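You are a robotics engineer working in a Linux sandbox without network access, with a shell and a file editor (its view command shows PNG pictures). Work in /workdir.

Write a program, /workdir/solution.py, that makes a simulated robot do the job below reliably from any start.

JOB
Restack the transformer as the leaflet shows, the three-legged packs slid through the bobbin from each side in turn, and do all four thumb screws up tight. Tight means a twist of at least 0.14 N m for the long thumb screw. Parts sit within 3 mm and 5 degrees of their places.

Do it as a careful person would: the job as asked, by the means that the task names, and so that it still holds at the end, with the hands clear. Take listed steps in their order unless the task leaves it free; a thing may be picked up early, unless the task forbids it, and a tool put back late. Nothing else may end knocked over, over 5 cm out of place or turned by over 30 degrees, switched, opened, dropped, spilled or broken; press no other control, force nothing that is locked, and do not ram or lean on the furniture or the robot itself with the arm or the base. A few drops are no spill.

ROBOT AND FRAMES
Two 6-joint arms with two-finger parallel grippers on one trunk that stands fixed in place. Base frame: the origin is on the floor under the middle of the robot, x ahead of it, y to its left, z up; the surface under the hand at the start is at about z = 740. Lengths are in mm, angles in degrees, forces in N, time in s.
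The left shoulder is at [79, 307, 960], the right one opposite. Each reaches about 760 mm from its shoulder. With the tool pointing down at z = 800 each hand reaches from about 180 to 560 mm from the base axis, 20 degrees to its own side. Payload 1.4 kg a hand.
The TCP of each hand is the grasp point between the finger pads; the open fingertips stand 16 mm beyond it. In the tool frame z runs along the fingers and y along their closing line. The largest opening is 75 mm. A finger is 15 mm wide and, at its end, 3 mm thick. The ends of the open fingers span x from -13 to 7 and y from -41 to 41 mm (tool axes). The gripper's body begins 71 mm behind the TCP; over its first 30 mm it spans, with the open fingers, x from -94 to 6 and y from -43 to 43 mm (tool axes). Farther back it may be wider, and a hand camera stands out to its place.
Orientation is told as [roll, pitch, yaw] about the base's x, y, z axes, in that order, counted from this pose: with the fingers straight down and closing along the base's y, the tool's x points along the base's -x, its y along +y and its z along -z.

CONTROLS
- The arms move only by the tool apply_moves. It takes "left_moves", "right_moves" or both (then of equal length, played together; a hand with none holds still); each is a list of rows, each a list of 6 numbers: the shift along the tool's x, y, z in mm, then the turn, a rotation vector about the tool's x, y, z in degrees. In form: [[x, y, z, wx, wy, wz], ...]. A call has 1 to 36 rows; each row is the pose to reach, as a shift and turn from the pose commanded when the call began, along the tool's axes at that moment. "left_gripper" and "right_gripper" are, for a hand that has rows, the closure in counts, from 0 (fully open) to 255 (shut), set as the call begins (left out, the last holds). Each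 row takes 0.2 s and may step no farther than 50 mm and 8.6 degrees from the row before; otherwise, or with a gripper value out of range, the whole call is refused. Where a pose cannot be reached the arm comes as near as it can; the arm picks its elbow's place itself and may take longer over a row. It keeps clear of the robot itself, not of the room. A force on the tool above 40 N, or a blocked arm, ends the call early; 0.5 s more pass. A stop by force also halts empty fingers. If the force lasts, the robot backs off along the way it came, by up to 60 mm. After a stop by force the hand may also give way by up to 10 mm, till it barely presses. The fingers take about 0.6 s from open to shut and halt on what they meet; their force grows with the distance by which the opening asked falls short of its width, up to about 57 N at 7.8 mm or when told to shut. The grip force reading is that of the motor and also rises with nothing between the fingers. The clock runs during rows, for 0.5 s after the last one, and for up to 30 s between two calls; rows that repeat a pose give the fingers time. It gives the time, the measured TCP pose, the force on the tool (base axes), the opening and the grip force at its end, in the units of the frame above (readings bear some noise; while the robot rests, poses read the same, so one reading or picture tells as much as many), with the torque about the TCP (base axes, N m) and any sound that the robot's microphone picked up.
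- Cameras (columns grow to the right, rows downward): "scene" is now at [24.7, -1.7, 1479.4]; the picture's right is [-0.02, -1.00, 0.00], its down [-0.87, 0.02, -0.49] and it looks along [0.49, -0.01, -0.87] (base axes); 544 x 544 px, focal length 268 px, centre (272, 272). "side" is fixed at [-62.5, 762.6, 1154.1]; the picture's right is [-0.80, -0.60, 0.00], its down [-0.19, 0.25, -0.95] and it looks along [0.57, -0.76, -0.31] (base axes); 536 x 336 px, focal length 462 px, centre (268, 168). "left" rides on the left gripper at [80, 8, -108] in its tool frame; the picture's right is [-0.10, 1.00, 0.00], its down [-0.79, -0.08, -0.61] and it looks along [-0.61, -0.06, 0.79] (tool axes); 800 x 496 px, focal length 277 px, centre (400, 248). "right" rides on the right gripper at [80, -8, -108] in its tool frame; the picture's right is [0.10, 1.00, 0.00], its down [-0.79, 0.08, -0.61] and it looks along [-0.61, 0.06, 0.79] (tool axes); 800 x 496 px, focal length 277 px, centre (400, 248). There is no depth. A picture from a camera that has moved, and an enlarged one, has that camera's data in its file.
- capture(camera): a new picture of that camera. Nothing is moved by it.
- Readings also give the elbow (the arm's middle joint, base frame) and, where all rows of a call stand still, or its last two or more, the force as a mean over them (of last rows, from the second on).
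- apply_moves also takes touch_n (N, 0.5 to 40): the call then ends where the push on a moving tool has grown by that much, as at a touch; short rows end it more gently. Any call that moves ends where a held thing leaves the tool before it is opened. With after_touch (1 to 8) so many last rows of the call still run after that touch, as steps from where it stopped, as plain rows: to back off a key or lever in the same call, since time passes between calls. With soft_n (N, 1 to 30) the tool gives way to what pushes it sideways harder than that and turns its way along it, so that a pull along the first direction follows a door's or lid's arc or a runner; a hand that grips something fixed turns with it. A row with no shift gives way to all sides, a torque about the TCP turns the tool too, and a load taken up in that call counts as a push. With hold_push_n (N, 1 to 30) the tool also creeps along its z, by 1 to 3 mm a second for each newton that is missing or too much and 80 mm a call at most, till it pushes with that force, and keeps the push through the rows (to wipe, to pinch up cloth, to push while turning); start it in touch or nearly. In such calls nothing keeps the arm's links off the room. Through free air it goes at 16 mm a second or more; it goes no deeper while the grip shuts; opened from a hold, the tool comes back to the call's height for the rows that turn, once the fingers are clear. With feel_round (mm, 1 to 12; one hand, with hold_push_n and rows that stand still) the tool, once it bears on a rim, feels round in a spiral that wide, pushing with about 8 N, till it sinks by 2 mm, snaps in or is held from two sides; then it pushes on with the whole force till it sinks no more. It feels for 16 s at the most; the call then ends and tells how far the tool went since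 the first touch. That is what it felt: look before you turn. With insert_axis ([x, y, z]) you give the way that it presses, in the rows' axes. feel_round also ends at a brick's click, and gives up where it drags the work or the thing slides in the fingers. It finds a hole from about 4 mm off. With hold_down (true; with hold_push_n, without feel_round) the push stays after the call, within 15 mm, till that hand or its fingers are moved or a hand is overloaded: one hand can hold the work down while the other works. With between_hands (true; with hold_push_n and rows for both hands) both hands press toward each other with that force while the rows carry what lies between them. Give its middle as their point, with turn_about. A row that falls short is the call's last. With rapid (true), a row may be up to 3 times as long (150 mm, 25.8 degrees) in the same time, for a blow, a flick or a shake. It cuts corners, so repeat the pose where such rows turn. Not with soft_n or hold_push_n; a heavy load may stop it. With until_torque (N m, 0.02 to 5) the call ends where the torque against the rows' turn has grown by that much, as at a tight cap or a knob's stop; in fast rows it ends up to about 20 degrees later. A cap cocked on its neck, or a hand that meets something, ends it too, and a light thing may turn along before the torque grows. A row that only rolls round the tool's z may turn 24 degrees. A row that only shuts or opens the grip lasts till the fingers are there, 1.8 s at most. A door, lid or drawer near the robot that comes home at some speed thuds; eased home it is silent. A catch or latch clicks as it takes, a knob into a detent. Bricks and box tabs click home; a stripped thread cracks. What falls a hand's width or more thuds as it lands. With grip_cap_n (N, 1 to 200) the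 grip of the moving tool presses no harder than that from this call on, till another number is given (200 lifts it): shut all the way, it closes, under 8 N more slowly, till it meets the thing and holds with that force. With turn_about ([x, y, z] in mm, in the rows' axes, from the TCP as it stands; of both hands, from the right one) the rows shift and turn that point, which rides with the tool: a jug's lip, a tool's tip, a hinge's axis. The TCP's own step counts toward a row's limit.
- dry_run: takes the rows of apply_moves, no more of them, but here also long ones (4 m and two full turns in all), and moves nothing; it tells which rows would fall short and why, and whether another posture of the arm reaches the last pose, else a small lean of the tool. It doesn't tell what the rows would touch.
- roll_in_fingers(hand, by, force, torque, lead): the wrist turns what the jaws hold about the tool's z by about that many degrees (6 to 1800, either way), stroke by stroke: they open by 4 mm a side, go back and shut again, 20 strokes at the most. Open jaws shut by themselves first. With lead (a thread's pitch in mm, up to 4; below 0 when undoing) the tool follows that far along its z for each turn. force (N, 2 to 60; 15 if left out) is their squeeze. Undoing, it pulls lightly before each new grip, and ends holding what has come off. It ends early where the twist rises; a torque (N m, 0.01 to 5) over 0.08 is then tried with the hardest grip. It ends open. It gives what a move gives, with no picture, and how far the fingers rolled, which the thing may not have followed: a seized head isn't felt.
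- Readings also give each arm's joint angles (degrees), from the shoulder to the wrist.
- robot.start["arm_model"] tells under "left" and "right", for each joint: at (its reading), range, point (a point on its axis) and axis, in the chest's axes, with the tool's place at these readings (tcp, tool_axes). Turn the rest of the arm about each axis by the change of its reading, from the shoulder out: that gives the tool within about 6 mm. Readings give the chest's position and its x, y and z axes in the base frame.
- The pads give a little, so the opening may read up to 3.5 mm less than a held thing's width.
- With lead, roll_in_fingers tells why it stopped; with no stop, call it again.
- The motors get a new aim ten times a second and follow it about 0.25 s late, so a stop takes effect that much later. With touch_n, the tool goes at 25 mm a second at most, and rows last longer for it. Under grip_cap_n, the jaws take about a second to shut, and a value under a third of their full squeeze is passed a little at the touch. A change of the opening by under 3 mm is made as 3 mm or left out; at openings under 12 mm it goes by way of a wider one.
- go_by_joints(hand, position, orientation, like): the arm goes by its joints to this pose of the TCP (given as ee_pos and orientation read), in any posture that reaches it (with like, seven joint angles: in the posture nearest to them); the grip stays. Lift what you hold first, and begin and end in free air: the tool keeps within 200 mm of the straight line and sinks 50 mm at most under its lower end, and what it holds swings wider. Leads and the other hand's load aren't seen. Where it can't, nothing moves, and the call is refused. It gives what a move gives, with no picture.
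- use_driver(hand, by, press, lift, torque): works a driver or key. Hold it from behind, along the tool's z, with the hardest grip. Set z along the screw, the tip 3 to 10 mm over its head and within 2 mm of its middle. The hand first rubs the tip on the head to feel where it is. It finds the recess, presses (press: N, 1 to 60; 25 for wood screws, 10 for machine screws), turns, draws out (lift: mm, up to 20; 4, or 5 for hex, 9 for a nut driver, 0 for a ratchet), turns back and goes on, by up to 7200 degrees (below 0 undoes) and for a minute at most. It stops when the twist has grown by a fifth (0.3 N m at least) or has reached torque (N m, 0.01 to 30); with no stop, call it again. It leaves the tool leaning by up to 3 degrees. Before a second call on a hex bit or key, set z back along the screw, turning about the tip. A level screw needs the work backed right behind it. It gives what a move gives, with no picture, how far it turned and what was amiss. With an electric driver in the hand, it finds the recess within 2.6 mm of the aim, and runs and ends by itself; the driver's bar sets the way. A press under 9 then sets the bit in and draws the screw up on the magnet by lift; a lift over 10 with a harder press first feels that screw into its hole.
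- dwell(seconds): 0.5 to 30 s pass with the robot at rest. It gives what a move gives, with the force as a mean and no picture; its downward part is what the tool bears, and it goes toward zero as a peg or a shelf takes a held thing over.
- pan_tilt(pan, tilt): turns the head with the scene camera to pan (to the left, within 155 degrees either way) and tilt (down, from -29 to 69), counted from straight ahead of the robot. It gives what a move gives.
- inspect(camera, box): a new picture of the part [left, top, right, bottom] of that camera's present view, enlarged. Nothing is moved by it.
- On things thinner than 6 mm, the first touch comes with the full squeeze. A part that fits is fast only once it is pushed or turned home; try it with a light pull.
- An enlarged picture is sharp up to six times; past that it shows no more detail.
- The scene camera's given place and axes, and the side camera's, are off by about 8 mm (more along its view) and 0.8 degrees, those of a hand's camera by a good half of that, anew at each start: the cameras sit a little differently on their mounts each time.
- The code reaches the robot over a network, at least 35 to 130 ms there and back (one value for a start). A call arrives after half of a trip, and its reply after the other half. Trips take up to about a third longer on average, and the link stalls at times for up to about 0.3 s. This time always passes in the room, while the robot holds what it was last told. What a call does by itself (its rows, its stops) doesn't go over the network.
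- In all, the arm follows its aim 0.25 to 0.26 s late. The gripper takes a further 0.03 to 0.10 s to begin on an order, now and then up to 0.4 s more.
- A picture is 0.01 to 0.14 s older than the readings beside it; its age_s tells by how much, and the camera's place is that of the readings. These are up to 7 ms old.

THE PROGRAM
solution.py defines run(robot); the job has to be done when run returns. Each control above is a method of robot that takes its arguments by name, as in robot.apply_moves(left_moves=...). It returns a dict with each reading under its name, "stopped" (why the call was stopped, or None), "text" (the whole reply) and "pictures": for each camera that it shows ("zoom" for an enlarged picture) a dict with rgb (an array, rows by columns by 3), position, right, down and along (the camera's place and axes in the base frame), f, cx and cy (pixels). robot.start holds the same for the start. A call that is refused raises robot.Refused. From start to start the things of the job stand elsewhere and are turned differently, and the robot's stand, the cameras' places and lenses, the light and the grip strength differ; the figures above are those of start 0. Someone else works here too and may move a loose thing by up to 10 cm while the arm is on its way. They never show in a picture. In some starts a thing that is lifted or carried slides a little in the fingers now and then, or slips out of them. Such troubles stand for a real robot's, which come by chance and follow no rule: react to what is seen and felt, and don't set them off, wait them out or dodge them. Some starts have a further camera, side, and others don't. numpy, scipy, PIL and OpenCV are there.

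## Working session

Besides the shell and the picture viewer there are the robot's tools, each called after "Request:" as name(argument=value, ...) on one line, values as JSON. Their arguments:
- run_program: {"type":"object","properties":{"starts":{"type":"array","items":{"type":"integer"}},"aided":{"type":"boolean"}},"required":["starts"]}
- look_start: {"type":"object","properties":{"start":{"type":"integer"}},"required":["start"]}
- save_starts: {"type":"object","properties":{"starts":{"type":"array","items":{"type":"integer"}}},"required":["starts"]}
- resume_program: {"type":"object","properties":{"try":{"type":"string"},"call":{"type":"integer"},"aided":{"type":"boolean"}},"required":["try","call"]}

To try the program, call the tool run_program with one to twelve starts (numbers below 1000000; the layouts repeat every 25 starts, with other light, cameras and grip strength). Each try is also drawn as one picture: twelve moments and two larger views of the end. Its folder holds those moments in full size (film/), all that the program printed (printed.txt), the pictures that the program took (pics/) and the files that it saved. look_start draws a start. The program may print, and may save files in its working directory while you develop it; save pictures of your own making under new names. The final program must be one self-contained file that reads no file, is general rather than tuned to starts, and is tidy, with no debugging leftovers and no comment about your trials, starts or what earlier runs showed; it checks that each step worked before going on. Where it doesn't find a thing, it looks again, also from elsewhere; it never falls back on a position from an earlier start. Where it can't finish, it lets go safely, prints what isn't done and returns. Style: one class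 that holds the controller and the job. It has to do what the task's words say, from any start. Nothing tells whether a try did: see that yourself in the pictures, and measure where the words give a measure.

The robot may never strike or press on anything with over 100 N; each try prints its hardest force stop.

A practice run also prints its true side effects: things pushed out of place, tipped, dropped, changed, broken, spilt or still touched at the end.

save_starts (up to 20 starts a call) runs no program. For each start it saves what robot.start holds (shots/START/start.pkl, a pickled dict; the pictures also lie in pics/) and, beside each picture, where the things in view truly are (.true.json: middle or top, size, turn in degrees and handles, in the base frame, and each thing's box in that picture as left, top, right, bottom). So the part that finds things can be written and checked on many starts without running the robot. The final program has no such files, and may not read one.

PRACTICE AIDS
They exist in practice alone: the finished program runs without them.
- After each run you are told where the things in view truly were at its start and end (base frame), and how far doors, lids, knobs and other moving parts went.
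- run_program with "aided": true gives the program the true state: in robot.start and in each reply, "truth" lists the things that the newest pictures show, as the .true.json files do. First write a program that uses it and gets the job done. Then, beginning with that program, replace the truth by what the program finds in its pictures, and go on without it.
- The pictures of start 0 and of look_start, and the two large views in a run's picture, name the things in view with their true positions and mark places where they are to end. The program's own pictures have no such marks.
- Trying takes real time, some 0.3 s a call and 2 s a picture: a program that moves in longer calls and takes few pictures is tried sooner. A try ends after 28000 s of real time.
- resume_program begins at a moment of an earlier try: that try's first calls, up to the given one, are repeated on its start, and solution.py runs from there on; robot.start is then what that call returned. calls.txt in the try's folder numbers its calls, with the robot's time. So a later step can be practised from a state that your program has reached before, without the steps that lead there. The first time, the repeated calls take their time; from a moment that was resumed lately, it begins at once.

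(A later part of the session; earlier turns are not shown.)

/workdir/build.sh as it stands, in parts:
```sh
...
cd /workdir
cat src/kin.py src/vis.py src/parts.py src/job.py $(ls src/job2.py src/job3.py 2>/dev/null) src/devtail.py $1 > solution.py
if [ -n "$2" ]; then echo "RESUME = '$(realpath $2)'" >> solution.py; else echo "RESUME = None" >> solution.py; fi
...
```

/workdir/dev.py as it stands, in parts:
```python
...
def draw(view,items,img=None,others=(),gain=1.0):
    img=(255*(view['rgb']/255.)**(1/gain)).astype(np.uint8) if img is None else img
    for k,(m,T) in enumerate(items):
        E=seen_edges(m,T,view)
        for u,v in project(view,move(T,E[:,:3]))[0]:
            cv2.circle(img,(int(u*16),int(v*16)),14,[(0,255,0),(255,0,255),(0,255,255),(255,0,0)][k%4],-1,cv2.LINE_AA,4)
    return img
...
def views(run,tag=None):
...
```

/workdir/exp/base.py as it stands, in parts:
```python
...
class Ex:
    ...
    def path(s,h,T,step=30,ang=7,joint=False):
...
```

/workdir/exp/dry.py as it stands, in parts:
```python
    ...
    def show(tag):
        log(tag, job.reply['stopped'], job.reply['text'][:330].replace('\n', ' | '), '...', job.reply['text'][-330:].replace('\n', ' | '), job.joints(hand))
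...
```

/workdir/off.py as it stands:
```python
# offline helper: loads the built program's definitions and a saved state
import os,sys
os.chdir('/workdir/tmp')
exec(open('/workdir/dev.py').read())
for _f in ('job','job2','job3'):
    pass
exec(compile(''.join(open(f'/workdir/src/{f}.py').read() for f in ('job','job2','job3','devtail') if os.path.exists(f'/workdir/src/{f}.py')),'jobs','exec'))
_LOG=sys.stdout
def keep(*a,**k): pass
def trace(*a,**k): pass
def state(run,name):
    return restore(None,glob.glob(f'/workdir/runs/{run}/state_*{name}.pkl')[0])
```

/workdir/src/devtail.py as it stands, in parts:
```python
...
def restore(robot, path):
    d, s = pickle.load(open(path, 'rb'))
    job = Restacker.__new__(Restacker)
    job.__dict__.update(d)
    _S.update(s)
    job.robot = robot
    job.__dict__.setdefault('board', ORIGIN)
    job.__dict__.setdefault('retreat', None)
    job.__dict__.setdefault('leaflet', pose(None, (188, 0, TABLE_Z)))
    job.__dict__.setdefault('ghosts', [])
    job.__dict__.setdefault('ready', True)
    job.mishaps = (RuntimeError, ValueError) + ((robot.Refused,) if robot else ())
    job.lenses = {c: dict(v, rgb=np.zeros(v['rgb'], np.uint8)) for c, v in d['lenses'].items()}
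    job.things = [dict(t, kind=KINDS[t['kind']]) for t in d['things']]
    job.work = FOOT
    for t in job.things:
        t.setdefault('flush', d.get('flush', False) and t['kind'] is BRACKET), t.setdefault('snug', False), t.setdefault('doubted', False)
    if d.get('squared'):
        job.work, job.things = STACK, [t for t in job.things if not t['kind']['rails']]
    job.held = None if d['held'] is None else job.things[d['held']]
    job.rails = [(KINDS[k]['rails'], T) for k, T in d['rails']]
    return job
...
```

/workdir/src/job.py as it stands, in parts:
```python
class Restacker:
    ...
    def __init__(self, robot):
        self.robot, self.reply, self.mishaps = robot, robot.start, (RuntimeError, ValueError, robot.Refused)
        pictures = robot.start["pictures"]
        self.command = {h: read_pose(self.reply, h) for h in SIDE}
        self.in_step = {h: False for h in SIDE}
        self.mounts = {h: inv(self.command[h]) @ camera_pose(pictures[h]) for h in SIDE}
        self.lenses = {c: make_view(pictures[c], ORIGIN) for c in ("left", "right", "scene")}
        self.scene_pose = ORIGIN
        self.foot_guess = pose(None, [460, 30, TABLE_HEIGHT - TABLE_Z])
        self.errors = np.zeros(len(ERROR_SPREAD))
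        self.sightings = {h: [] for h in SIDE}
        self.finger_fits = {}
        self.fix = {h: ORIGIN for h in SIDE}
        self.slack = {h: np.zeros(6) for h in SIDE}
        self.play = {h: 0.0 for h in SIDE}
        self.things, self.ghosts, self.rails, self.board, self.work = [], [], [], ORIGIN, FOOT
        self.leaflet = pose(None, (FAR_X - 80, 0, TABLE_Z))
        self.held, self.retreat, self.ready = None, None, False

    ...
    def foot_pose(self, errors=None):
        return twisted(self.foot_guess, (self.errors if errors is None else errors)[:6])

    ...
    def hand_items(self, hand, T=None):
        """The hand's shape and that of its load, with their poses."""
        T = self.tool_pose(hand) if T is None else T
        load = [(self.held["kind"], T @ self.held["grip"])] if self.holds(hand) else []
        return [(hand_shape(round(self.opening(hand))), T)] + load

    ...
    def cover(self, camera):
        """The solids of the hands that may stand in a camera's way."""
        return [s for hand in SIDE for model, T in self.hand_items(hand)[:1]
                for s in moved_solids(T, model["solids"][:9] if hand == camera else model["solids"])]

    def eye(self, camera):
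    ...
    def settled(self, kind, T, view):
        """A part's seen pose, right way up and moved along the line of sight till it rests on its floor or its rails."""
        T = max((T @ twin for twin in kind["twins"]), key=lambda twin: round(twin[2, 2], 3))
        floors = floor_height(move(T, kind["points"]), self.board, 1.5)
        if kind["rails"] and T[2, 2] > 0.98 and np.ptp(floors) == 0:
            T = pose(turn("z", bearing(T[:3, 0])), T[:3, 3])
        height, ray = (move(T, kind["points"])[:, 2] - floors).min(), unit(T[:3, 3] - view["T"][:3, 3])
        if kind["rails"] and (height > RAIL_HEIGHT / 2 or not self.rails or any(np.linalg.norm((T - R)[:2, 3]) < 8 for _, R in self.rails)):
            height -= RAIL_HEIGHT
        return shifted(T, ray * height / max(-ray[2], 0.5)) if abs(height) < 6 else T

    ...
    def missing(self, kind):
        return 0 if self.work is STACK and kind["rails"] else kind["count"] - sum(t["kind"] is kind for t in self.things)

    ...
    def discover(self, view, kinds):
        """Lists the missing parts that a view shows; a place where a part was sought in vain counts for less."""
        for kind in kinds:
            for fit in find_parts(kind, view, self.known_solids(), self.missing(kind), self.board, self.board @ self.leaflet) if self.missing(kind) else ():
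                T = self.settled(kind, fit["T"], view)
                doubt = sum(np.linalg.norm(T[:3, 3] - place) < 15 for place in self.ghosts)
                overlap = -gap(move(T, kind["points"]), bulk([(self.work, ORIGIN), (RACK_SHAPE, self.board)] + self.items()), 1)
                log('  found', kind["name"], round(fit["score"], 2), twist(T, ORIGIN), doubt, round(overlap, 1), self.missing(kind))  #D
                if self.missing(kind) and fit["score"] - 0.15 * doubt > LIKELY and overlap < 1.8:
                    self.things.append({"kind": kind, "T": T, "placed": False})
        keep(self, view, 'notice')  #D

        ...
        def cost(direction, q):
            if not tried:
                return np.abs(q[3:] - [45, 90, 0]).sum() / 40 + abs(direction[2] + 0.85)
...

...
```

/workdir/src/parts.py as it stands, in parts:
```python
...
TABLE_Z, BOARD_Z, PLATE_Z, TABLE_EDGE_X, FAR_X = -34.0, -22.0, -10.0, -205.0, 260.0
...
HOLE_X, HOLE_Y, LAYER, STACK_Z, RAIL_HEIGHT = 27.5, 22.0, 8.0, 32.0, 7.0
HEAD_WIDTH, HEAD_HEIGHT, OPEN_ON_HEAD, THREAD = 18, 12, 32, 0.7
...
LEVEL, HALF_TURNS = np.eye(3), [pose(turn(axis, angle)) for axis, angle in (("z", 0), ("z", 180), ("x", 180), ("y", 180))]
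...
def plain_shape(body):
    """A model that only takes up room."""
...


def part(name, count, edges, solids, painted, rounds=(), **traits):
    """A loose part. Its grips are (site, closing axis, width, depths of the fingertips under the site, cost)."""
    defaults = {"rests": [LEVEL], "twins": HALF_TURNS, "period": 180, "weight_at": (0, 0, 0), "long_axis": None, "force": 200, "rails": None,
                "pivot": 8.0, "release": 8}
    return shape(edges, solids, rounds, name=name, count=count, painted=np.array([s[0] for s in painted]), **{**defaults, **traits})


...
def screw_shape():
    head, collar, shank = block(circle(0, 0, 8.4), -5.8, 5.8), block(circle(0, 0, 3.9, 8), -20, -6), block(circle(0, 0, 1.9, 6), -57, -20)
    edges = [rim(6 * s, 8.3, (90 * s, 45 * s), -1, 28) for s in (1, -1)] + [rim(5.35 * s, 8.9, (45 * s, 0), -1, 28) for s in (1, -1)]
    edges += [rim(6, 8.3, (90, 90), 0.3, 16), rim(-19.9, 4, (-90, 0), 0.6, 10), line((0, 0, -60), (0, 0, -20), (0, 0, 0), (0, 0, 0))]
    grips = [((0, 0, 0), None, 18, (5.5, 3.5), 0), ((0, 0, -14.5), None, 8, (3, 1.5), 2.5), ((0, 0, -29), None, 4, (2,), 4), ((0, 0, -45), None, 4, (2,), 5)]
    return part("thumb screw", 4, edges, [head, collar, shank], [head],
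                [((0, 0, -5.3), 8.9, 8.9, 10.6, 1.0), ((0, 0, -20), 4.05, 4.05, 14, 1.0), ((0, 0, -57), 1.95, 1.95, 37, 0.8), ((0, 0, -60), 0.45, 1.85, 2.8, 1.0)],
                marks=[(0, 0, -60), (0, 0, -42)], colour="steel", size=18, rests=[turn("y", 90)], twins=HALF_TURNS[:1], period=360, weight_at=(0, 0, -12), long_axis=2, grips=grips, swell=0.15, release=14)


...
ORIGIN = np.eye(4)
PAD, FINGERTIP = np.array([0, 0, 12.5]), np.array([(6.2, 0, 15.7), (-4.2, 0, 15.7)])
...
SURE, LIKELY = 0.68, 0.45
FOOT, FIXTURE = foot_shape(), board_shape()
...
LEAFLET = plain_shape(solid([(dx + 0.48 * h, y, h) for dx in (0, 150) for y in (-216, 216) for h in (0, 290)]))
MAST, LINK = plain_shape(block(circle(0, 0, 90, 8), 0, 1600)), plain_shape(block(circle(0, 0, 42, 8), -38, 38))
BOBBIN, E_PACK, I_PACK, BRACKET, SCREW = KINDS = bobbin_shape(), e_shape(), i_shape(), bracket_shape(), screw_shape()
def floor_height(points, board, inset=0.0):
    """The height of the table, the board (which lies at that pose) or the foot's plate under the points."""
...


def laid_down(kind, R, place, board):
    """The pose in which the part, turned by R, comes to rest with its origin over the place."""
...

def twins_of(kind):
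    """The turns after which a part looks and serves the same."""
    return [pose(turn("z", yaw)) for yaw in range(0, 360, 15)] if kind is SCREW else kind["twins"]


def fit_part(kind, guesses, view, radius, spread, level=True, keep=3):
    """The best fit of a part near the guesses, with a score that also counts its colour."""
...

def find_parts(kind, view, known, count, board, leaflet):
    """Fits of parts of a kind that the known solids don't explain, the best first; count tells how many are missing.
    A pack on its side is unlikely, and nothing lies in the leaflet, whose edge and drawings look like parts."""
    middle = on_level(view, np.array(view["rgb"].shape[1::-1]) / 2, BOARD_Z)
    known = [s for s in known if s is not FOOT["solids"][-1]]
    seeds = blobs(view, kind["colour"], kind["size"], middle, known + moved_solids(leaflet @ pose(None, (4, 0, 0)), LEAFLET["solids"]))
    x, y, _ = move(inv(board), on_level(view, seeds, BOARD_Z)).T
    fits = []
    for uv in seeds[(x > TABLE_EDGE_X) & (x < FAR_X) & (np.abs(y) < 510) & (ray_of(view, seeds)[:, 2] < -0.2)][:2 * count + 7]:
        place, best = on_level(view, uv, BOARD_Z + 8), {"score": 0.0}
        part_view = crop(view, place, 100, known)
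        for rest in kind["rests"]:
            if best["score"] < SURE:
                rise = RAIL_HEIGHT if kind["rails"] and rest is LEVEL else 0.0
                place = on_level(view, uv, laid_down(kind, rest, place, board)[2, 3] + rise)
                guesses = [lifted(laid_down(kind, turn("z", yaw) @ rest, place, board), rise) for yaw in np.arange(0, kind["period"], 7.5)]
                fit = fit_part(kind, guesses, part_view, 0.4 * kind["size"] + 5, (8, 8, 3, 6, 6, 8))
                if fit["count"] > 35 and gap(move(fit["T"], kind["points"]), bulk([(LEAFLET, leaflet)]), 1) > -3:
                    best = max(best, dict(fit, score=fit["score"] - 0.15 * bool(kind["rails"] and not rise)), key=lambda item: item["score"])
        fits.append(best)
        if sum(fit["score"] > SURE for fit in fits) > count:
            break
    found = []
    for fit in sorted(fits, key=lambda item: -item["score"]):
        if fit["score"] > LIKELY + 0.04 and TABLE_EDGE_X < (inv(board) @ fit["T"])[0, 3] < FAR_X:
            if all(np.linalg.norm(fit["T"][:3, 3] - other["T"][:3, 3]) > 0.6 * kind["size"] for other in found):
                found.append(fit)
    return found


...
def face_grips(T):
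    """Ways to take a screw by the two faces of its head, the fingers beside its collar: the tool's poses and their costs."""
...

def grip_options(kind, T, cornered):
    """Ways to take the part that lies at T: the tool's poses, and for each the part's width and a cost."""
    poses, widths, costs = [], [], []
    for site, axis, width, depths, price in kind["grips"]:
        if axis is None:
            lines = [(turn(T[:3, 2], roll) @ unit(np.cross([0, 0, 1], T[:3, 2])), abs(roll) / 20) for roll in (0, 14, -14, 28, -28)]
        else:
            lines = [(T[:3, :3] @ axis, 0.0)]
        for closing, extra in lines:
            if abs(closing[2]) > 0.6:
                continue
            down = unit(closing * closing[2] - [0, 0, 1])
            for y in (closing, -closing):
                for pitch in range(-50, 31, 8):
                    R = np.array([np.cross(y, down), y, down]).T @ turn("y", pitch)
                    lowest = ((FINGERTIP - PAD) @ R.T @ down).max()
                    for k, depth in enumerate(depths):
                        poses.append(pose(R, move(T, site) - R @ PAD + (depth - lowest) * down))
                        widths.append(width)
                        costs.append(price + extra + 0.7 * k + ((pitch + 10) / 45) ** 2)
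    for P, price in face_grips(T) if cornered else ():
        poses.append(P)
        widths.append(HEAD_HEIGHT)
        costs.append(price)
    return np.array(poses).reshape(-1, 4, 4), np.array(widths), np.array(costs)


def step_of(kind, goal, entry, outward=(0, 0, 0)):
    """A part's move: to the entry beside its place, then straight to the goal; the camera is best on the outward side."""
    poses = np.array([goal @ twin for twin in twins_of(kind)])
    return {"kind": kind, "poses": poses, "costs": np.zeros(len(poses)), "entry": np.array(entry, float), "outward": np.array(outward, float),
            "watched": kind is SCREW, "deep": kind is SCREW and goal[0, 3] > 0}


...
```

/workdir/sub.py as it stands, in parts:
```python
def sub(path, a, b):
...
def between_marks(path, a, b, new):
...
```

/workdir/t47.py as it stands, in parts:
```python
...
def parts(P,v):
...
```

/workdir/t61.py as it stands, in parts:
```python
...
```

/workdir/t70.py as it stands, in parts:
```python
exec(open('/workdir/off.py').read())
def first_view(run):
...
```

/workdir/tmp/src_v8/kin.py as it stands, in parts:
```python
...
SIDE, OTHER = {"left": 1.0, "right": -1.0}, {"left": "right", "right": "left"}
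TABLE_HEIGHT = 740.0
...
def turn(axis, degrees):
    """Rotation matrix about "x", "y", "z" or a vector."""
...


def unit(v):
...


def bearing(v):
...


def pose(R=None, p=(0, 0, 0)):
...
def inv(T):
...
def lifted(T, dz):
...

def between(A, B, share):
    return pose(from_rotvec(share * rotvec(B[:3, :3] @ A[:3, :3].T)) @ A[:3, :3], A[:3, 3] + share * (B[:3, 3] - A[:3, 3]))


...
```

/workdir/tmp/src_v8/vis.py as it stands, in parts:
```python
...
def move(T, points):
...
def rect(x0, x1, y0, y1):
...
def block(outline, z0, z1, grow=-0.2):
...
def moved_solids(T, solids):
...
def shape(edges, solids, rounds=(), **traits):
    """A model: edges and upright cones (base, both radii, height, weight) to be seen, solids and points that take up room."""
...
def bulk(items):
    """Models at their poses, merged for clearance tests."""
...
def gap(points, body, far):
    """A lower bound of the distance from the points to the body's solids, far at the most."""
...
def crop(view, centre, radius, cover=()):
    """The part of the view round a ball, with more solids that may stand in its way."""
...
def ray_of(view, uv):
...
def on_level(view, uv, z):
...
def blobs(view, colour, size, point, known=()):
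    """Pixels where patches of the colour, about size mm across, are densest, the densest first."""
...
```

```bash
cd /workdir && for r in 21 24; do echo "== $r"; timeout 200 python3 t61.py 043_start$r all,clam 0 900 | cut -c1-200 | head -24; grep -E "found bracket|refit bracket|ASIDE bracket|STEP bracket|TROUBLE|gripped" runs/043_start$r/log.txt | cut -c1-170 | tail -32 | head -22; done
```

```text
== 21
15 notice ['clam -109 -341 -15 y-18 t0', 'clam 99 299 -15 y-9 t0']
354 work ['clam -5 36 64 y90 t0', 'clam 99 299 -15 y-9 t0']
357 work ['clam 0 32 44 y90 t1', 'clam 99 299 -15 y-9 t0']
359 work ['clam 1 25 39 y90 t1', 'clam 99 299 -15 y-9 t0']
363 left ['clam 1 24 39 y90 t0', 'clam 99 299 -15 y-9 t0']
445 look ['clam 1 24 39 y90 t0', 'clam 99 288 -15 y-11 t0']
454 look ['clam 1 24 39 y90 t0', 'clam 63 304 -15 y40 t0']
476 look ['clam -120 -42 -15 y30 t0', 'clam 1 24 39 y90 t0']
484 work ['clam -1 -31 62 y-90 t1', 'clam 1 24 39 y90 t0']
486 work ['clam 1 24 39 y90 t0', 'clam 2 -30 47 y-90 t0']
489 work ['clam 1 -25 40 y-90 t0', 'clam 1 24 39 y90 t0']
493 left ['clam 1 -24 39 y-90 t0', 'clam 1 24 39 y90 t0']
515 over ['clam 0 24 39 y90 t0', 'clam 1 -24 39 y-90 t0']
530 over ['clam 0 -24 39 y-90 t0', 'clam 0 24 39 y90 t0']
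535 pressed ['clam 0 24 39 y90 t0', 'clam 1 -23 39 y-90 t0']
549 work ['clam 0 -42 -3 y90 t90', 'clam 0 24 39 y90 t0']
600 look ['clam -1 -35 -3 y91 t90', 'clam 1 25 39 y90 t0']
603 look ['clam -1 -34 -3 y91 t90', 'clam 0 25 39 y92 t0']
618 look ['clam -4 99 -20 y-102 t137', 'clam -84 27 -15 y151 t90']
627 look ['clam -4 99 -20 y-102 t137', 'clam -83 27 -15 y151 t90']
639 look ['clam -4 99 -20 y-102 t137', 'clam -74 33 -15 y151 t90']
651 look ['clam -4 99 -20 y-102 t137', 'clam -79 36 -15 y154 t90']
663 look ['clam -4 99 -20 y-102 t137', 'clam -78 36 -15 y154 t90']
673 look ['clam -4 99 -20 y-102 t137', 'clam -80 37 -15 y153 t90']
[2782 c 636 t1114 cpu 365] STEP bracket right 1.7 [ -83.1    47.73  -21.38   -1.62    1.45 -118.71] [ 38.  48.  85.  25.  78. -23.] [ 31.  47.  73.  38. 103.  26.]
[2788 c 639 t1116 cpu 367]   refit bracket 0.48 166 [ 9.97 -3.92 -0.2  -1.49 -1.8   0.66]
[2795 c 641 t1119 cpu 368]   refit bracket 0.42 151 [ 0.48  1.63 -0.36  0.77  1.33  0.07]
[2822 c 646 t1129 cpu 368]   gripped 0.0 45.4
[2833 c 648 t1132 cpu 368] STEP bracket right 2.0 [ -72.98   44.65  -21.28   -1.58    0.41 -117.98] [ 37.  48.  85.  25.  78. -25.] [ 32.  46.  76.  36. 104.  27.]
[2839 c 651 t1134 cpu 369]   refit bracket 0.47 143 [-1.29  0.8   0.45  0.83  2.5   3.17]
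[2847 c 653 t1137 cpu 371]   refit bracket 0.47 152 [-2.98 -1.11 -1.09  1.05  3.08 -0.03]
[2880 c 658 t1146 cpu 371]   gripped 0.0 45.8
[2899 c 660 t1149 cpu 374] STEP bracket right 1.7 [ -78.02   41.65  -19.87   -6.02    5.76 -114.64] [ 35.  52.  78.  31.  72. -27.] [ 32.  47.  74.  36. 104.  27.]
[2908 c 663 t1154 cpu 375]   refit bracket 0.49 166 [ 1.3   4.22 -1.68  2.39  1.01 -0.52]
[2916 c 665 t1157 cpu 377]   refit bracket 0.4 126 [0.79 3.24 0.78 0.98 5.79 0.65]
[2929 c 668 t1164 cpu 377]   gripped 0.0 45.4
[2939 c 670 t1167 cpu 380] STEP bracket right 2.7 [ -76.5    46.51  -18.68  -10.7    13.47 -113.96] [ 30.  46.  96.   8.  57. -22.] [ 36.  37.  99.   8. 113.  26.]
[2949 c 673 t1172 cpu 382]   refit bracket 0.41 205 [-6.83  1.48  0.38  0.   -2.57 -1.37]
[2963 c 675 t1174 cpu 388]   found bracket 0.72 [-85.75  39.79 -11.51 -55.76  87.07 -88.51] 1 -1 1
[2963 c 675 t1174 cpu 388]   found bracket 0.54 [  19.45  190.27  -20.71   -4.49    2.44 -172.33] 0 -1 0
[2963 c 675 t1174 cpu 388]   found bracket 0.49 [ -5.65 -53.94  -9.09   1.16  -4.33 179.83] 0 -0.2 0
[2974 c 675 t1174 cpu 393] ASIDE bracket left 7.0 [-85.75  39.79 -11.51 -55.76  87.07 -88.51] [-30.  53.  75.  53.  95. -93.] [-31.  38. 139. -42.  93. -90.]
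[2995 c 679 t1196 cpu 394]   refit bracket 0.78 120 [-2.27  1.16 -0.2   0.62 -0.15 -0.47]
[3003 c 681 t1199 cpu 396]   refit bracket 0.71 112 [-1.13 -1.44 -0.28 -0.11 -0.4  -0.3 ]
[3040 c 686 t1208 cpu 396]   gripped 1.3 59.3
[3094 c 695 t1221 cpu 397] STEP bracket right 1.6 [-102.42   39.09  -22.     -0.     -0.   -120.  ] [ 40.  44.  93.  20.  81. -20.] [ 31.  48.  71.  39. 103.  26.]
== 24
15 notice ['clam -66 -408 -27 y103 t0', 'clam 106 300 -15 y125 t0']
350 work ['clam -3 30 59 y90 t0', 'clam -66 -408 -27 y103 t0']
352 work ['clam -66 -408 -27 y103 t0', 'clam 1 32 46 y90 t0']
354 work ['clam -66 -408 -27 y103 t0', 'clam 2 26 39 y90 t0']
356 work ['clam -66 -408 -27 y103 t0', 'clam 1 25 39 y90 t0']
360 left ['clam -66 -408 -27 y103 t0', 'clam 3 24 39 y90 t0']
371 left ['clam -2 25 39 y90 t0', 'clam -66 -408 -27 y103 t0']
392 look ['clam -127 -74 -15 y150 t0', 'clam -2 25 39 y90 t0']
400 work ['clam -2 -32 62 y-90 t1', 'clam -2 25 39 y90 t0']
402 work ['clam -2 -30 44 y-90 t1', 'clam -2 25 39 y90 t0']
404 work ['clam -1 -25 40 y-90 t1', 'clam -2 25 39 y90 t0']
406 work ['clam -2 25 39 y90 t0', 'clam 0 -25 39 y-90 t1']
410 left ['clam -2 25 39 y90 t0', 'clam 1 -24 39 y-90 t0']
430 over ['clam -2 36 -3 y-91 t90', 'clam 0 -24 39 y-90 t0']
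443 over ['clam -2 36 -3 y-91 t90', 'clam 1 -24 39 y-90 t0']
458 look ['clam -2 36 -3 y-91 t90', 'clam 1 -25 39 y-90 t0']
473 look ['clam -1 -42 -3 y-85 t0', 'clam -106 -76 -15 y27 t0']
481 work ['clam -1 -42 -3 y-85 t0', 'clam 0 37 60 y91 t0']
483 work ['clam -1 -42 -3 y-85 t0', 'clam 1 32 47 y90 t1']
487 work ['clam -1 -42 -3 y-85 t0', 'clam 2 26 39 y90 t1']
489 work ['clam -1 -42 -3 y-85 t0', 'clam 1 25 40 y90 t1']
493 left ['clam -1 -42 -3 y-85 t0', 'clam 0 23 39 y90 t0']
538 work ['clam 0 -31 55 y-89 t3', 'clam 0 23 39 y90 t0']
541 work ['clam 0 -31 41 y-89 t3', 'clam 0 23 39 y90 t0']
[1444 c 377 t 583 cpu 105]   refit bracket 0.8 123 [ 0.53  0.2  -0.49  0.72 -0.59 -0.03]
[1451 c 380 t 589 cpu 105]   gripped 1.4 54.7
[1471 c 388 t 599 cpu 106] STEP bracket left 1.7 [-126.57  -74.32  -22.      0.      0.     60.  ] [-37.  43.  93.  39. 118.  81.] [-31.  46.  76.  35.  79. -29.]
[1484 c 392 t 609 cpu 107]   refit bracket 0.82 141 [ 0.44  0.69 -0.04 -0.12  0.87  0.1 ]
[1489 c 394 t 612 cpu 107]   refit bracket 0.82 131 [-0.21 -0.44 -0.32 -0.04  0.24 -0.13]
[1504 c 396 t 616 cpu 107]   gripped 1.3 55.1
[1767 c 453 t 686 cpu 114]   refit bracket 0.15 159 [-0.91  0.3  -0.03 -0.37 -0.06 -3.3 ]
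[1768 c 453 t 686 cpu 116]   found bracket 0.76 [ -2.17  29.22   1.18 -92.84   0.85   1.3 ] 0 -0.2 1
[1771 c 453 t 686 cpu 119] ASIDE bracket left 7.3 [ -2.17  29.22   1.18 -92.84   0.85   1.3 ] [-10.  51.  84.  34. 141.  74.] [-47.  53.  76.  50.  91.  73.]
[1788 c 456 t 696 cpu 120]   refit bracket 0.65 172 [ 1.23  1.89 -0.03  3.84 -1.53  0.63]
[1796 c 458 t 699 cpu 122]   refit bracket 0.73 163 [-1.06 -1.14 -0.45  0.33 -1.07  3.43]
[1829 c 462 t 707 cpu 122]   gripped 65.2 55.0
[1895 c 470 t 720 cpu 123] STEP bracket left 1.4 [-105.78  -73.56  -22.      0.      0.    -60.  ] [-39.  44.  91.  27.  98.  20.] [-23.  46.  74.  42.  85. -23.]
[1903 c 473 t 725 cpu 124]   refit bracket 0.75 167 [-1.68 -4.52 -1.14  0.09 -1.3  -2.89]
[1910 c 475 t 728 cpu 126]   refit bracket 0.72 184 [ 0.24 -0.61 -0.85  1.01 -1.2   0.29]
[1915 c 477 t 733 cpu 126]   gripped 1.3 54.8
[2105 c 524 t 788 cpu 131]   refit bracket 0.11 167 [-8.1  -3.38 -0.13  1.48  0.75  3.63]
[2107 c 524 t 788 cpu 133]   found bracket 0.61 [  -0.83  -38.97   -9.26   -0.17    6.26 -175.36] 0 -0.2 1
[2114 c 524 t 788 cpu 138] STEP bracket left 2.0 [  -0.83  -38.97   -9.26   -0.17    6.26 -175.36] [-34.  55.  68.  37.  73. -35.] [-31.  46.  76.  35.  79. -29.]
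[2145 c 527 t 802 cpu 140]   refit bracket 0.54 147 [-3.56  0.93  1.2   4.44  0.48  0.09]
[2153 c 529 t 806 cpu 141]   refit bracket 0.52 141 [ 2.19  1.07  0.65  4.17  0.46 -0.08]
[2208 c 534 t 815 cpu 142]   gripped 1.1 54.9
```

```bash
cd /workdir && timeout 200 python3 t61.py 043_start23 all,long 430 700 | cut -c1-200 | head -14; grep -E "c ?(5[89]|6[0-4])[0-9] " runs/043_start23/log.txt | grep -v -E "lower|scene|work|screw 0|placed|  at \[" | cut -c1-190 | head -50
```

```text
435 look ['long 115 -27 -16 y53 t83', 'long 149 118 -21 y129 t97', 'long 157 -184 -18 y-84 t78', 'long 74 -185 -16 y10 t83']
529 over ['long 115 -27 -16 y53 t83', 'long 149 118 -21 y129 t97', 'long 157 -184 -18 y-83 t77', 'long 74 -185 -16 y10 t83']
567 work ['long 115 -27 -16 y53 t83', 'long 149 118 -21 y129 t97', 'long 157 -184 -18 y-83 t77', 'long 25 -22 89 y-150 t4']
570 work ['long 115 -27 -16 y53 t83', 'long 149 118 -21 y129 t97', 'long 157 -184 -18 y-83 t77', 'long 25 -24 79 y-150 t2']
573 work ['long 115 -27 -16 y53 t83', 'long 149 118 -21 y129 t97', 'long 157 -184 -18 y-83 t77', 'long 25 -22 73 y-150 t2']
587 left ['long 115 -27 -16 y53 t83', 'long 149 118 -21 y130 t97', 'long 157 -184 -18 y-83 t77', 'long 28 -22 32 y-154 t0']
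601 look ['long 145 10 -20 y34 t99', 'long 149 118 -21 y130 t97', 'long 157 -185 -19 y-80 t75', 'long 28 -22 32 y-154 t0']
626 look ['long 145 10 -20 y33 t99', 'long 149 118 -21 y130 t97', 'long 157 -185 -21 y-72 t69', 'long 28 -22 32 y-154 t0']
[2615 c 587 t 923 cpu 138] CHECKPOINT p16
[2616 c 587 t 923 cpu 138]   options []
[2626 c 587 t 923 cpu 148]   options [np.float64(9.8)]
[2626 c 587 t 923 cpu 148] ASIDE thumb screw right 8.8 [127.32 -50.72 -11.44  45.59  71.86 -53.45] [24. 76. 35. 42. 98. 84.] [48. 58. 65. 47. 96. 17.]
[2657 c 591 t 945 cpu 149]   board 0.32 416 [ 1.43  0.46  1.08  0.02 -0.03  0.14]
[2664 c 594 t 949 cpu 150]   board 0.43 387 [ 0.17  0.97 -1.05 -0.09  0.02  0.11]
[2668 c 595 t 952 cpu 151]   at pick [-0.68 -0.69 -0.17  0.24  0.19 -0.23]
[2675 c 596 t 954 cpu 151]   gripped 0.0 41.2
[2682 c 598 t 956 cpu 152]   options []
[2694 c 598 t 956 cpu 161]   options [np.float64(8.8)]
[2694 c 598 t 956 cpu 161] ASIDE thumb screw right 6.8 [121.85 -47.66  -6.62  41.77  67.95 -53.42] [24. 76. 34. 43. 96. 80.] [31. 44. 92. 47. 93. 91.]
[2711 c 601 t 968 cpu 162]   board 0.31 435 [-3.15 -0.07  0.37  0.11  0.17  0.03]
[2722 c 603 t 971 cpu 166]   options []
[2746 c 603 t 971 cpu 177]   options [np.float64(12.0)]
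[2746 c 603 t 971 cpu 177] ASIDE thumb screw right 11.0 [ 182.98 -155.15  -24.19   69.58   59.13  -79.88] [ 21.  78.  36.  24. 115.  18.] [ 54.  54.  72.  45.  92. -64.]
[2770 c 605 t 988 cpu 178]   board 0.31 392 [-1.86  2.11 -5.82 -0.35  0.63  0.45]
[2782 c 608 t 996 cpu 180]   board 0.38 167 [-1.44  2.04  1.17 -0.07  0.19  0.43]
[2792 c 610 t 998 cpu 185]   options []
[2803 c 610 t 998 cpu 195]   options [np.float64(11.0)]
[2803 c 610 t 998 cpu 195] ASIDE thumb screw right 10.0 [ 196.66 -206.51  -24.59   69.96   61.39  -77.76] [ 15.  79.  32.  27. 108.  14.] [ 55.  55.  71.  46.  95. -64.]
[2826 c 612 t1016 cpu 196]   board 0.28 394 [-0.34  0.07 -0.29 -0.1  -0.09  0.07]
[2837 c 615 t1022 cpu 198]   board 0.58 73 [-0.16 -0.61  0.7  -0.11  0.02  0.08]
[2843 c 617 t1026 cpu 200]   board 0.67 49 [-0.56 -0.   -1.28 -0.03 -0.04  0.01]
[2859 c 621 t1034 cpu 201]   at pick [-0.2  -0.12  0.27 -0.16 -0.17 -0.32]
[2862 c 622 t1036 cpu 201]   gripped 0.0 43.7
[2866 c 624 t1039 cpu 201]   options []
[2884 c 624 t1039 cpu 212]   options [np.float64(10.8)]
[2884 c 624 t1039 cpu 212] ASIDE thumb screw right 8.8 [ 189.62 -204.51  -24.53   66.87   62.51  -75.41] [ 15.  76.  39.  22. 106.  10.] [ 55.  55.  71.  46.  95. -64.]
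[2900 c 626 t1054 cpu 213]   board 0.39 376 [-0.52 -1.98  0.07  0.01 -0.4  -0.11]
[2913 c 629 t1061 cpu 215]   board 0.32 120 [ 2.3   5.98  4.64 -0.16 -0.13  0.15]
[2922 c 631 t1064 cpu 217]   board 0.62 22 [-0.23 -0.   -0.97 -0.02 -0.03  0.  ]
[2937 c 635 t1073 cpu 218]   at pick [-0.93  0.09 -0.58  0.09  0.03  0.09]
[2940 c 636 t1075 cpu 218]   gripped 0.0 43.4
[2943 c 638 t1077 cpu 218]   options []
[2958 c 638 t1077 cpu 229]   options [np.float64(12.4)]
[2958 c 638 t1077 cpu 229] ASIDE thumb screw right 9.4 [ 210.9  -203.97  -24.77   69.58   65.09  -73.91] [ 14.  79.  35.  20. 105.  10.] [ 54.  52.  76.  42.  92. -66.]
[2974 c 640 t1092 cpu 229]   board 0.37 273 [-1.04  0.64 -1.06  0.03 -0.02  0.01]
[2986 c 643 t1098 cpu 231]   board 0.43 223 [ 2.73  1.36  0.76  0.19  0.38 -0.16]
[2991 c 644 t1101 cpu 232]   options []
[3011 c 644 t1101 cpu 243]   options []
[3153 c 644 t1101 cpu 333]   options []
[3189 c 647 t1139 cpu 334]   board 0.4 200 [-2.    2.91 -1.27 -0.06  0.05  0.09]
```

```bash
cd /workdir && grep -E "c ?(58[7-9]|59[0-9]|60[0-3]) " runs/043_start23/log.txt | cut -c1-170 | tail -26; cat > t78.py <<'E'
exec(open('/workdir/off.py').read())
run=sys.argv[1]; calls=[int(a) for a in sys.argv[2:]]
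ims=[]
for v in views(run):
    if v['call'] in calls:
        items=[(KINDS[t['kind']],t['T']) for t in v['things'] if not t['placed']]
        im=draw(v,items,gain=1.4); cv2.putText(im,str(v['call']),(5,25),0,0.8,(255,255,0),2); ims.append(im)
show(ims,2,700/ims[0].shape[1])
E
python3 t78.py 043_start23 591 594 601
```

```text
[2615 c 587 t 923 cpu 137]   work left 0.56 274 [-0.1  -0.07 -0.01  0.03 -0.06  0.04]
[2615 c 587 t 923 cpu 138]   screw 0.59 114 [ 29.69 -21.09  -6.15] [ 1.07 -0.61] centre [ 29.34 -21.71  26.84] ['long 28 -22 32 y-154 t0']
[2615 c 587 t 923 cpu 138]   placed bracket 0.37 252 [-0.36  0.03 -0.08]
[2615 c 587 t 923 cpu 138] CHECKPOINT p16
[2616 c 587 t 923 cpu 138]   options []
[2626 c 587 t 923 cpu 148]   options [np.float64(9.8)]
[2626 c 587 t 923 cpu 148] ASIDE thumb screw right 8.8 [127.32 -50.72 -11.44  45.59  71.86 -53.45] [24. 76. 35. 42. 98. 84.] [48. 58. 65. 47. 96. 17.]
[2657 c 591 t 945 cpu 149]   board 0.32 416 [ 1.43  0.46  1.08  0.02 -0.03  0.14]
[2657 c 591 t 945 cpu 149]   refit thumb screw 0.58 139 [-0.96  0.21  0.49 -2.93 -1.4  -0.54]
[2658 c 591 t 945 cpu 149]   refit thumb screw 0.56 116 [ 1.7  -4.41 -0.1  -0.36 -0.01  1.83]
[2664 c 594 t 949 cpu 150]   board 0.43 387 [ 0.17  0.97 -1.05 -0.09  0.02  0.11]
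[2665 c 594 t 949 cpu 151]   refit thumb screw 0.42 138 [ 0.36  0.68 -0.77 -1.55 -0.77  2.25]
[2668 c 595 t 952 cpu 151]   at pick [-0.68 -0.69 -0.17  0.24  0.19 -0.23]
[2675 c 596 t 954 cpu 151]   gripped 0.0 41.2
[2682 c 598 t 956 cpu 152]   options []
[2694 c 598 t 956 cpu 161]   options [np.float64(8.8)]
[2694 c 598 t 956 cpu 161] ASIDE thumb screw right 6.8 [121.85 -47.66  -6.62  41.77  67.95 -53.42] [24. 76. 34. 43. 96. 80.] [31. 44. 92. 47. 93. 91.]
[2711 c 601 t 968 cpu 162]   board 0.31 435 [-3.15 -0.07  0.37  0.11  0.17  0.03]
[2711 c 601 t 968 cpu 162]   refit thumb screw 0.14 139 [17.38 -7.24 -0.09  0.69  0.28 -7.18]
[2715 c 603 t 971 cpu 162]   refit thumb screw 0.49 148 [ 0.83  0.95  0.05 -1.29 -0.03 -2.17]
[2722 c 603 t 971 cpu 166]   found thumb screw 0.51 [ 182.98 -155.15  -24.19   69.58   59.13  -79.88] 0 -1 1
[2722 c 603 t 971 cpu 166]   options []
[2746 c 603 t 971 cpu 177]   options [np.float64(12.0)]
[2746 c 603 t 971 cpu 177] ASIDE thumb screw right 11.0 [ 182.98 -155.15  -24.19   69.58   59.13  -79.88] [ 21.  78.  36.  24. 115.  18.] [ 54.  54.  72.  45.  92. -64.]
```

View /workdir/tmp/a.png

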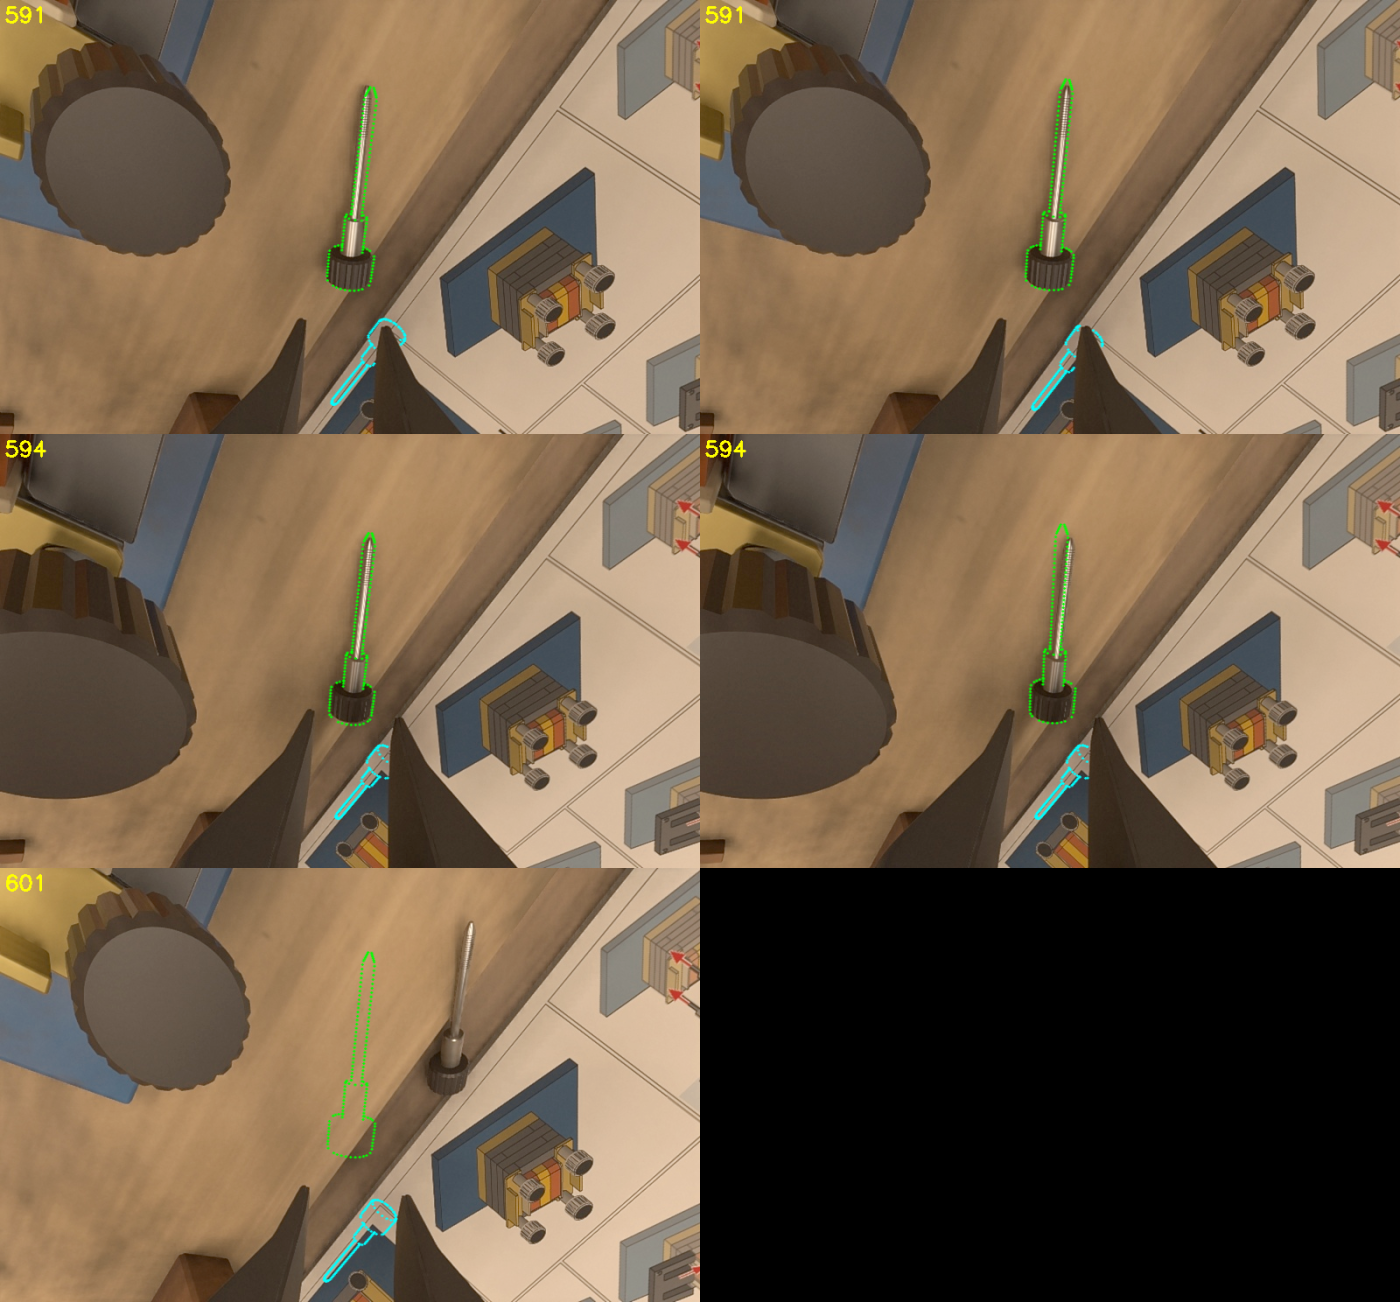

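```bash
cd /workdir && cp -r src tmp/src_v9 && sed -n '/^def outline_mask/,/^def scale_for/p' src/vis.py && cat > tmp/e1.py <<'E'
import sys; sys.path.insert(0,'/workdir')
from sub import *
# ---- parts
sub('parts.py','''MAST, LINK =''','''TRUNK = plain_shape(block(rect(0, 177, -420, 420), TABLE_HEIGHT, 860))
MAST, LINK =''')
sub('parts.py','''def twins_of(kind):''','''def rested_screw(T, eye, board):
    """The pose on the same lines of sight in which a screw's head lies on its floor; its shank rests too, or is held level by the head."""
    def at_height(point, z):
        return point + (point - eye) * (z - point[2]) / (point - eye)[2]

    heads = [at_height(T[:3, 3], level + HEAD_WIDTH / 2) for level in (TABLE_Z, BOARD_Z, PLATE_Z)]
    heads = [p for p in heads if abs(floor_height(p, board) + HEAD_WIDTH / 2 - p[2]) < 1 and np.linalg.norm(p - T[:3, 3]) < 14]
    if not heads:
        return T
    head, along = min(heads, key=lambda p: abs(p[2] - T[2, 3])), np.arange(12.0, 61, 2)
    shank = head - np.outer(along, unit(T[:3, 2] * [1, 1, 0]))
    lowest = ((floor_height(shank, board, 1.0) + np.interp(along, (19, 21, 57, 60), (4, 2, 2, 0.5)) - head[2]) / along).max()
    slope = lowest if -T[2, 2] < lowest + 0.07 else min(-T[2, 2], max(lowest, 0) + 0.05)
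    heading = bearing(head - at_height(move(T, (0, 0, -60)), head[2] + 60 * slope))
    return pose(turn("z", heading) @ turn("y", 90 + np.degrees(np.arcsin(np.clip(slope, -0.7, 0.7)))), head)


def twins_of(kind):''')
between_marks('parts.py','def find_parts(','''    found = []
    for fit in sorted(fits''','''def fit_lying(kind, uv, view, known, board, leaflet):
    """The best fit of a part that shows at a pixel, however it lies.
    A pack on its side is unlikely, and nothing lies in the leaflet, whose edge and drawings look like parts."""
    place, best = on_level(view, uv, BOARD_Z + 8), {"score": 0.0}
    view = crop(view, place, 100, known)
    for rest in kind["rests"]:
        if best["score"] < SURE:
            rise = RAIL_HEIGHT if kind["rails"] and rest is LEVEL else 0.0
            place = on_level(view, uv, laid_down(kind, rest, place, board)[2, 3] + rise)
            guesses = [lifted(laid_down(kind, turn("z", yaw) @ rest, place, board), rise) for yaw in np.arange(0, kind["period"], 7.5)]
            fit = fit_part(kind, guesses, view, 0.4 * kind["size"] + 5, (8, 8, 3, 6, 6, 8))
            if fit["count"] > 35 and gap(move(fit["T"], kind["points"]), bulk([(LEAFLET, leaflet)]), 1) > (-1.5 if fit["score"] < 0.58 else -4):
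                best = max(best, dict(fit, score=fit["score"] - 0.15 * bool(kind["rails"] and not rise)), key=lambda item: item["score"])
    return best


def find_parts(kind, view, known, count, board, leaflet):
    """Fits of parts of a kind that the known solids don't explain, the best first; count tells how many are missing."""
    middle = on_level(view, np.array(view["rgb"].shape[1::-1]) / 2, BOARD_Z)
    known = [s for s in known if s is not FOOT["solids"][-1]]
    seeds = blobs(view, kind["colour"], kind["size"], middle, known + moved_solids(leaflet @ pose(None, (4, 0, 0)), LEAFLET["solids"]))
    x, y, _ = move(inv(board), on_level(view, seeds, BOARD_Z)).T
    fits = []
    for uv in seeds[(x > TABLE_EDGE_X) & (x < FAR_X) & (np.abs(y) < 510) & (ray_of(view, seeds)[:, 2] < -0.2)][:2 * count + 7]:
        fits.append(fit_lying(kind, uv, view, known, board, leaflet))
        if sum(fit["score"] > SURE for fit in fits) > count:
            break
''')
between_marks('parts.py','def grip_options(','def step_of(','''def closing_lines(T, axis, cornered):
    """The directions in which the fingers may close on a grip, with their costs; a screw turns into line if it is taken askew."""
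    if axis is not None:
        return [(T[:3, :3] @ axis, 0.0)]
    across = unit(np.cross([0, 0, 1], T[:3, 2]))
    return [(turn("z", skew) @ turn(T[:3, 2], roll) @ across, abs(roll) / 20 + abs(skew) / 8)
            for roll in (0, 14, -14, 28, -28) for skew in (0, 15, -15, 30, -30)[:5 if cornered else 1]]


def grip_options(kind, T, cornered):
    """Ways to take the part that lies at T, more of them if it is cornered: the tool's poses, and for each the part's width and a cost."""
    options = [(P, HEAD_HEIGHT, price) for P, price in face_grips(T)] if cornered and kind is SCREW else []
    for site, axis, width, depths, price in kind["grips"] + kind["last_grips"] * cornered:
        for closing, extra in closing_lines(T, axis, cornered):
            down = unit(closing * closing[2] - [0, 0, 1.001])
            for y in (closing, -closing) if abs(closing[2]) < 0.6 else ():
                for pitch in range(-50, 31, 8):
                    R = np.array([np.cross(y, down), y, down]).T @ turn("y", pitch)
                    lowest = ((FINGERTIP - PAD) @ R.T @ down).max()
                    options += [(pose(R, move(T, site) - R @ PAD + (depth - lowest) * down), width, price + extra + 0.7 * k + ((pitch + 10) / 45) ** 2)
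                                for k, depth in enumerate(depths)]
    poses, widths, costs = ([option[k] for option in options] for k in range(3))
    return np.array(poses).reshape(-1, 4, 4), np.array(widths), np.array(costs)


''')
sub('parts.py','''            down = unit(closing * closing[2] - [0, 0, 1.001])
            for y in (closing, -closing) if abs(closing[2]) < 0.6 else ():
''','''            for y in (closing, -closing) if abs(closing[2]) < 0.6 else ():
                down = unit(y * y[2] - [0, 0, 1])
''')
sub('parts.py','''"pivot": 8.0, "release": 8}''','''"pivot": 8.0, "release": 8, "last_grips": []}''')
sub('parts.py','''grips=grips, swell=0.15, release=14)''','''grips=grips, swell=0.15, release=14,
                last_grips=[((0, 0, -52), None, 4, (2, 1.2), 5), ((0, 0, -37), None, 4, (1.2,), 5.5), ((0, 0, -26), None, 4, (1.2,), 5)])''')
sub('kin.py','''def between(A, B, share):''','''def apart(poses, T):
    """How far each pose is from T, a degree counting as a millimetre."""
    return np.hypot(np.linalg.norm((poses - T)[..., :3, 3], axis=-1), 40.5 * np.linalg.norm((poses - T)[..., :3, :3], axis=(-2, -1)))


def between(A, B, share):''')
# ---- job
sub('job.py','''        """The solids of the hands that may stand in a camera's way."""
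        return [s for hand in SIDE for model, T in self.hand_items(hand)[:1]
                for s in moved_solids(T, model["solids"][:9] if hand == camera else model["solids"])]
''','''        """The solids of the robot that may stand in a camera's way."""
        hands = [s for hand in SIDE for model, T in self.hand_items(hand)[:1]
                 for s in moved_solids(T, model["solids"][:9] if hand == camera else model["solids"])]
        return hands + (moved_solids(inv(self.foot_pose()), TRUNK["solids"]) if camera == "scene" else [])
''')
sub('job.py','''        T = max((T @ twin for twin in kind["twins"])''','''        if kind is SCREW:
            return rested_screw(T, view["T"][:3, 3], self.board)
        T = max((T @ twin for twin in kind["twins"])''')
sub('job.py','''        if kind["rails"] and (height > RAIL_HEIGHT / 2 or not self.rails or any(np.linalg.norm((T - R)[:2, 3]) < 8 for _, R in self.rails)):
''','''        to_rails = min((np.linalg.norm((T - R)[:2, 3]) for _, R in self.rails), default=0)
        if kind["rails"] and (to_rails < 8 or height > RAIL_HEIGHT / 2 and (to_rails < 25 or len(self.rails) < 8)):
''')
sub('job.py','''fit["score"] - 0.15 * doubt > LIKELY and overlap < 1.8:
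                    self.things.append({"kind": kind, "T": T, "placed": False})''','''fit["score"] - 0.08 * doubt > LIKELY and overlap < 1.8:
                    self.things.append({"kind": kind, "T": T, "placed": False, "failures": doubt})''')
sub('job.py','''self.things, self.ghosts, self.rails, self.board, self.work = [], [], [], ORIGIN, FOOT''','''self.things, self.ghosts, self.failed_grips, self.rails, self.board, self.work = [], [], [], [], ORIGIN, FOOT''')
sub('devtail.py','''    job.__dict__.setdefault('ghosts', [])''','''    job.__dict__.setdefault('ghosts', [])
    job.__dict__.setdefault('failed_grips', [])''')
E
python3 tmp/e1.py && ./build.sh exp/full.py
```

```text
def outline_mask(view, solids, scale=1.0):
    h, w = view["rgb"].shape[:2]
    mask = np.zeros((int(round(h * scale)), int(round(w * scale))), np.uint8)
    for corners, _ in solids:
        uv, depth = project(view, corners)
        if depth.min() > 5:
            cv2.fillConvexPoly(mask, cv2.convexHull(np.round(((uv + 0.5) * scale - 0.5) * 8).astype(np.int32)), 1, shift=3)
    return mask


def scale_for(view, point, grain):
```

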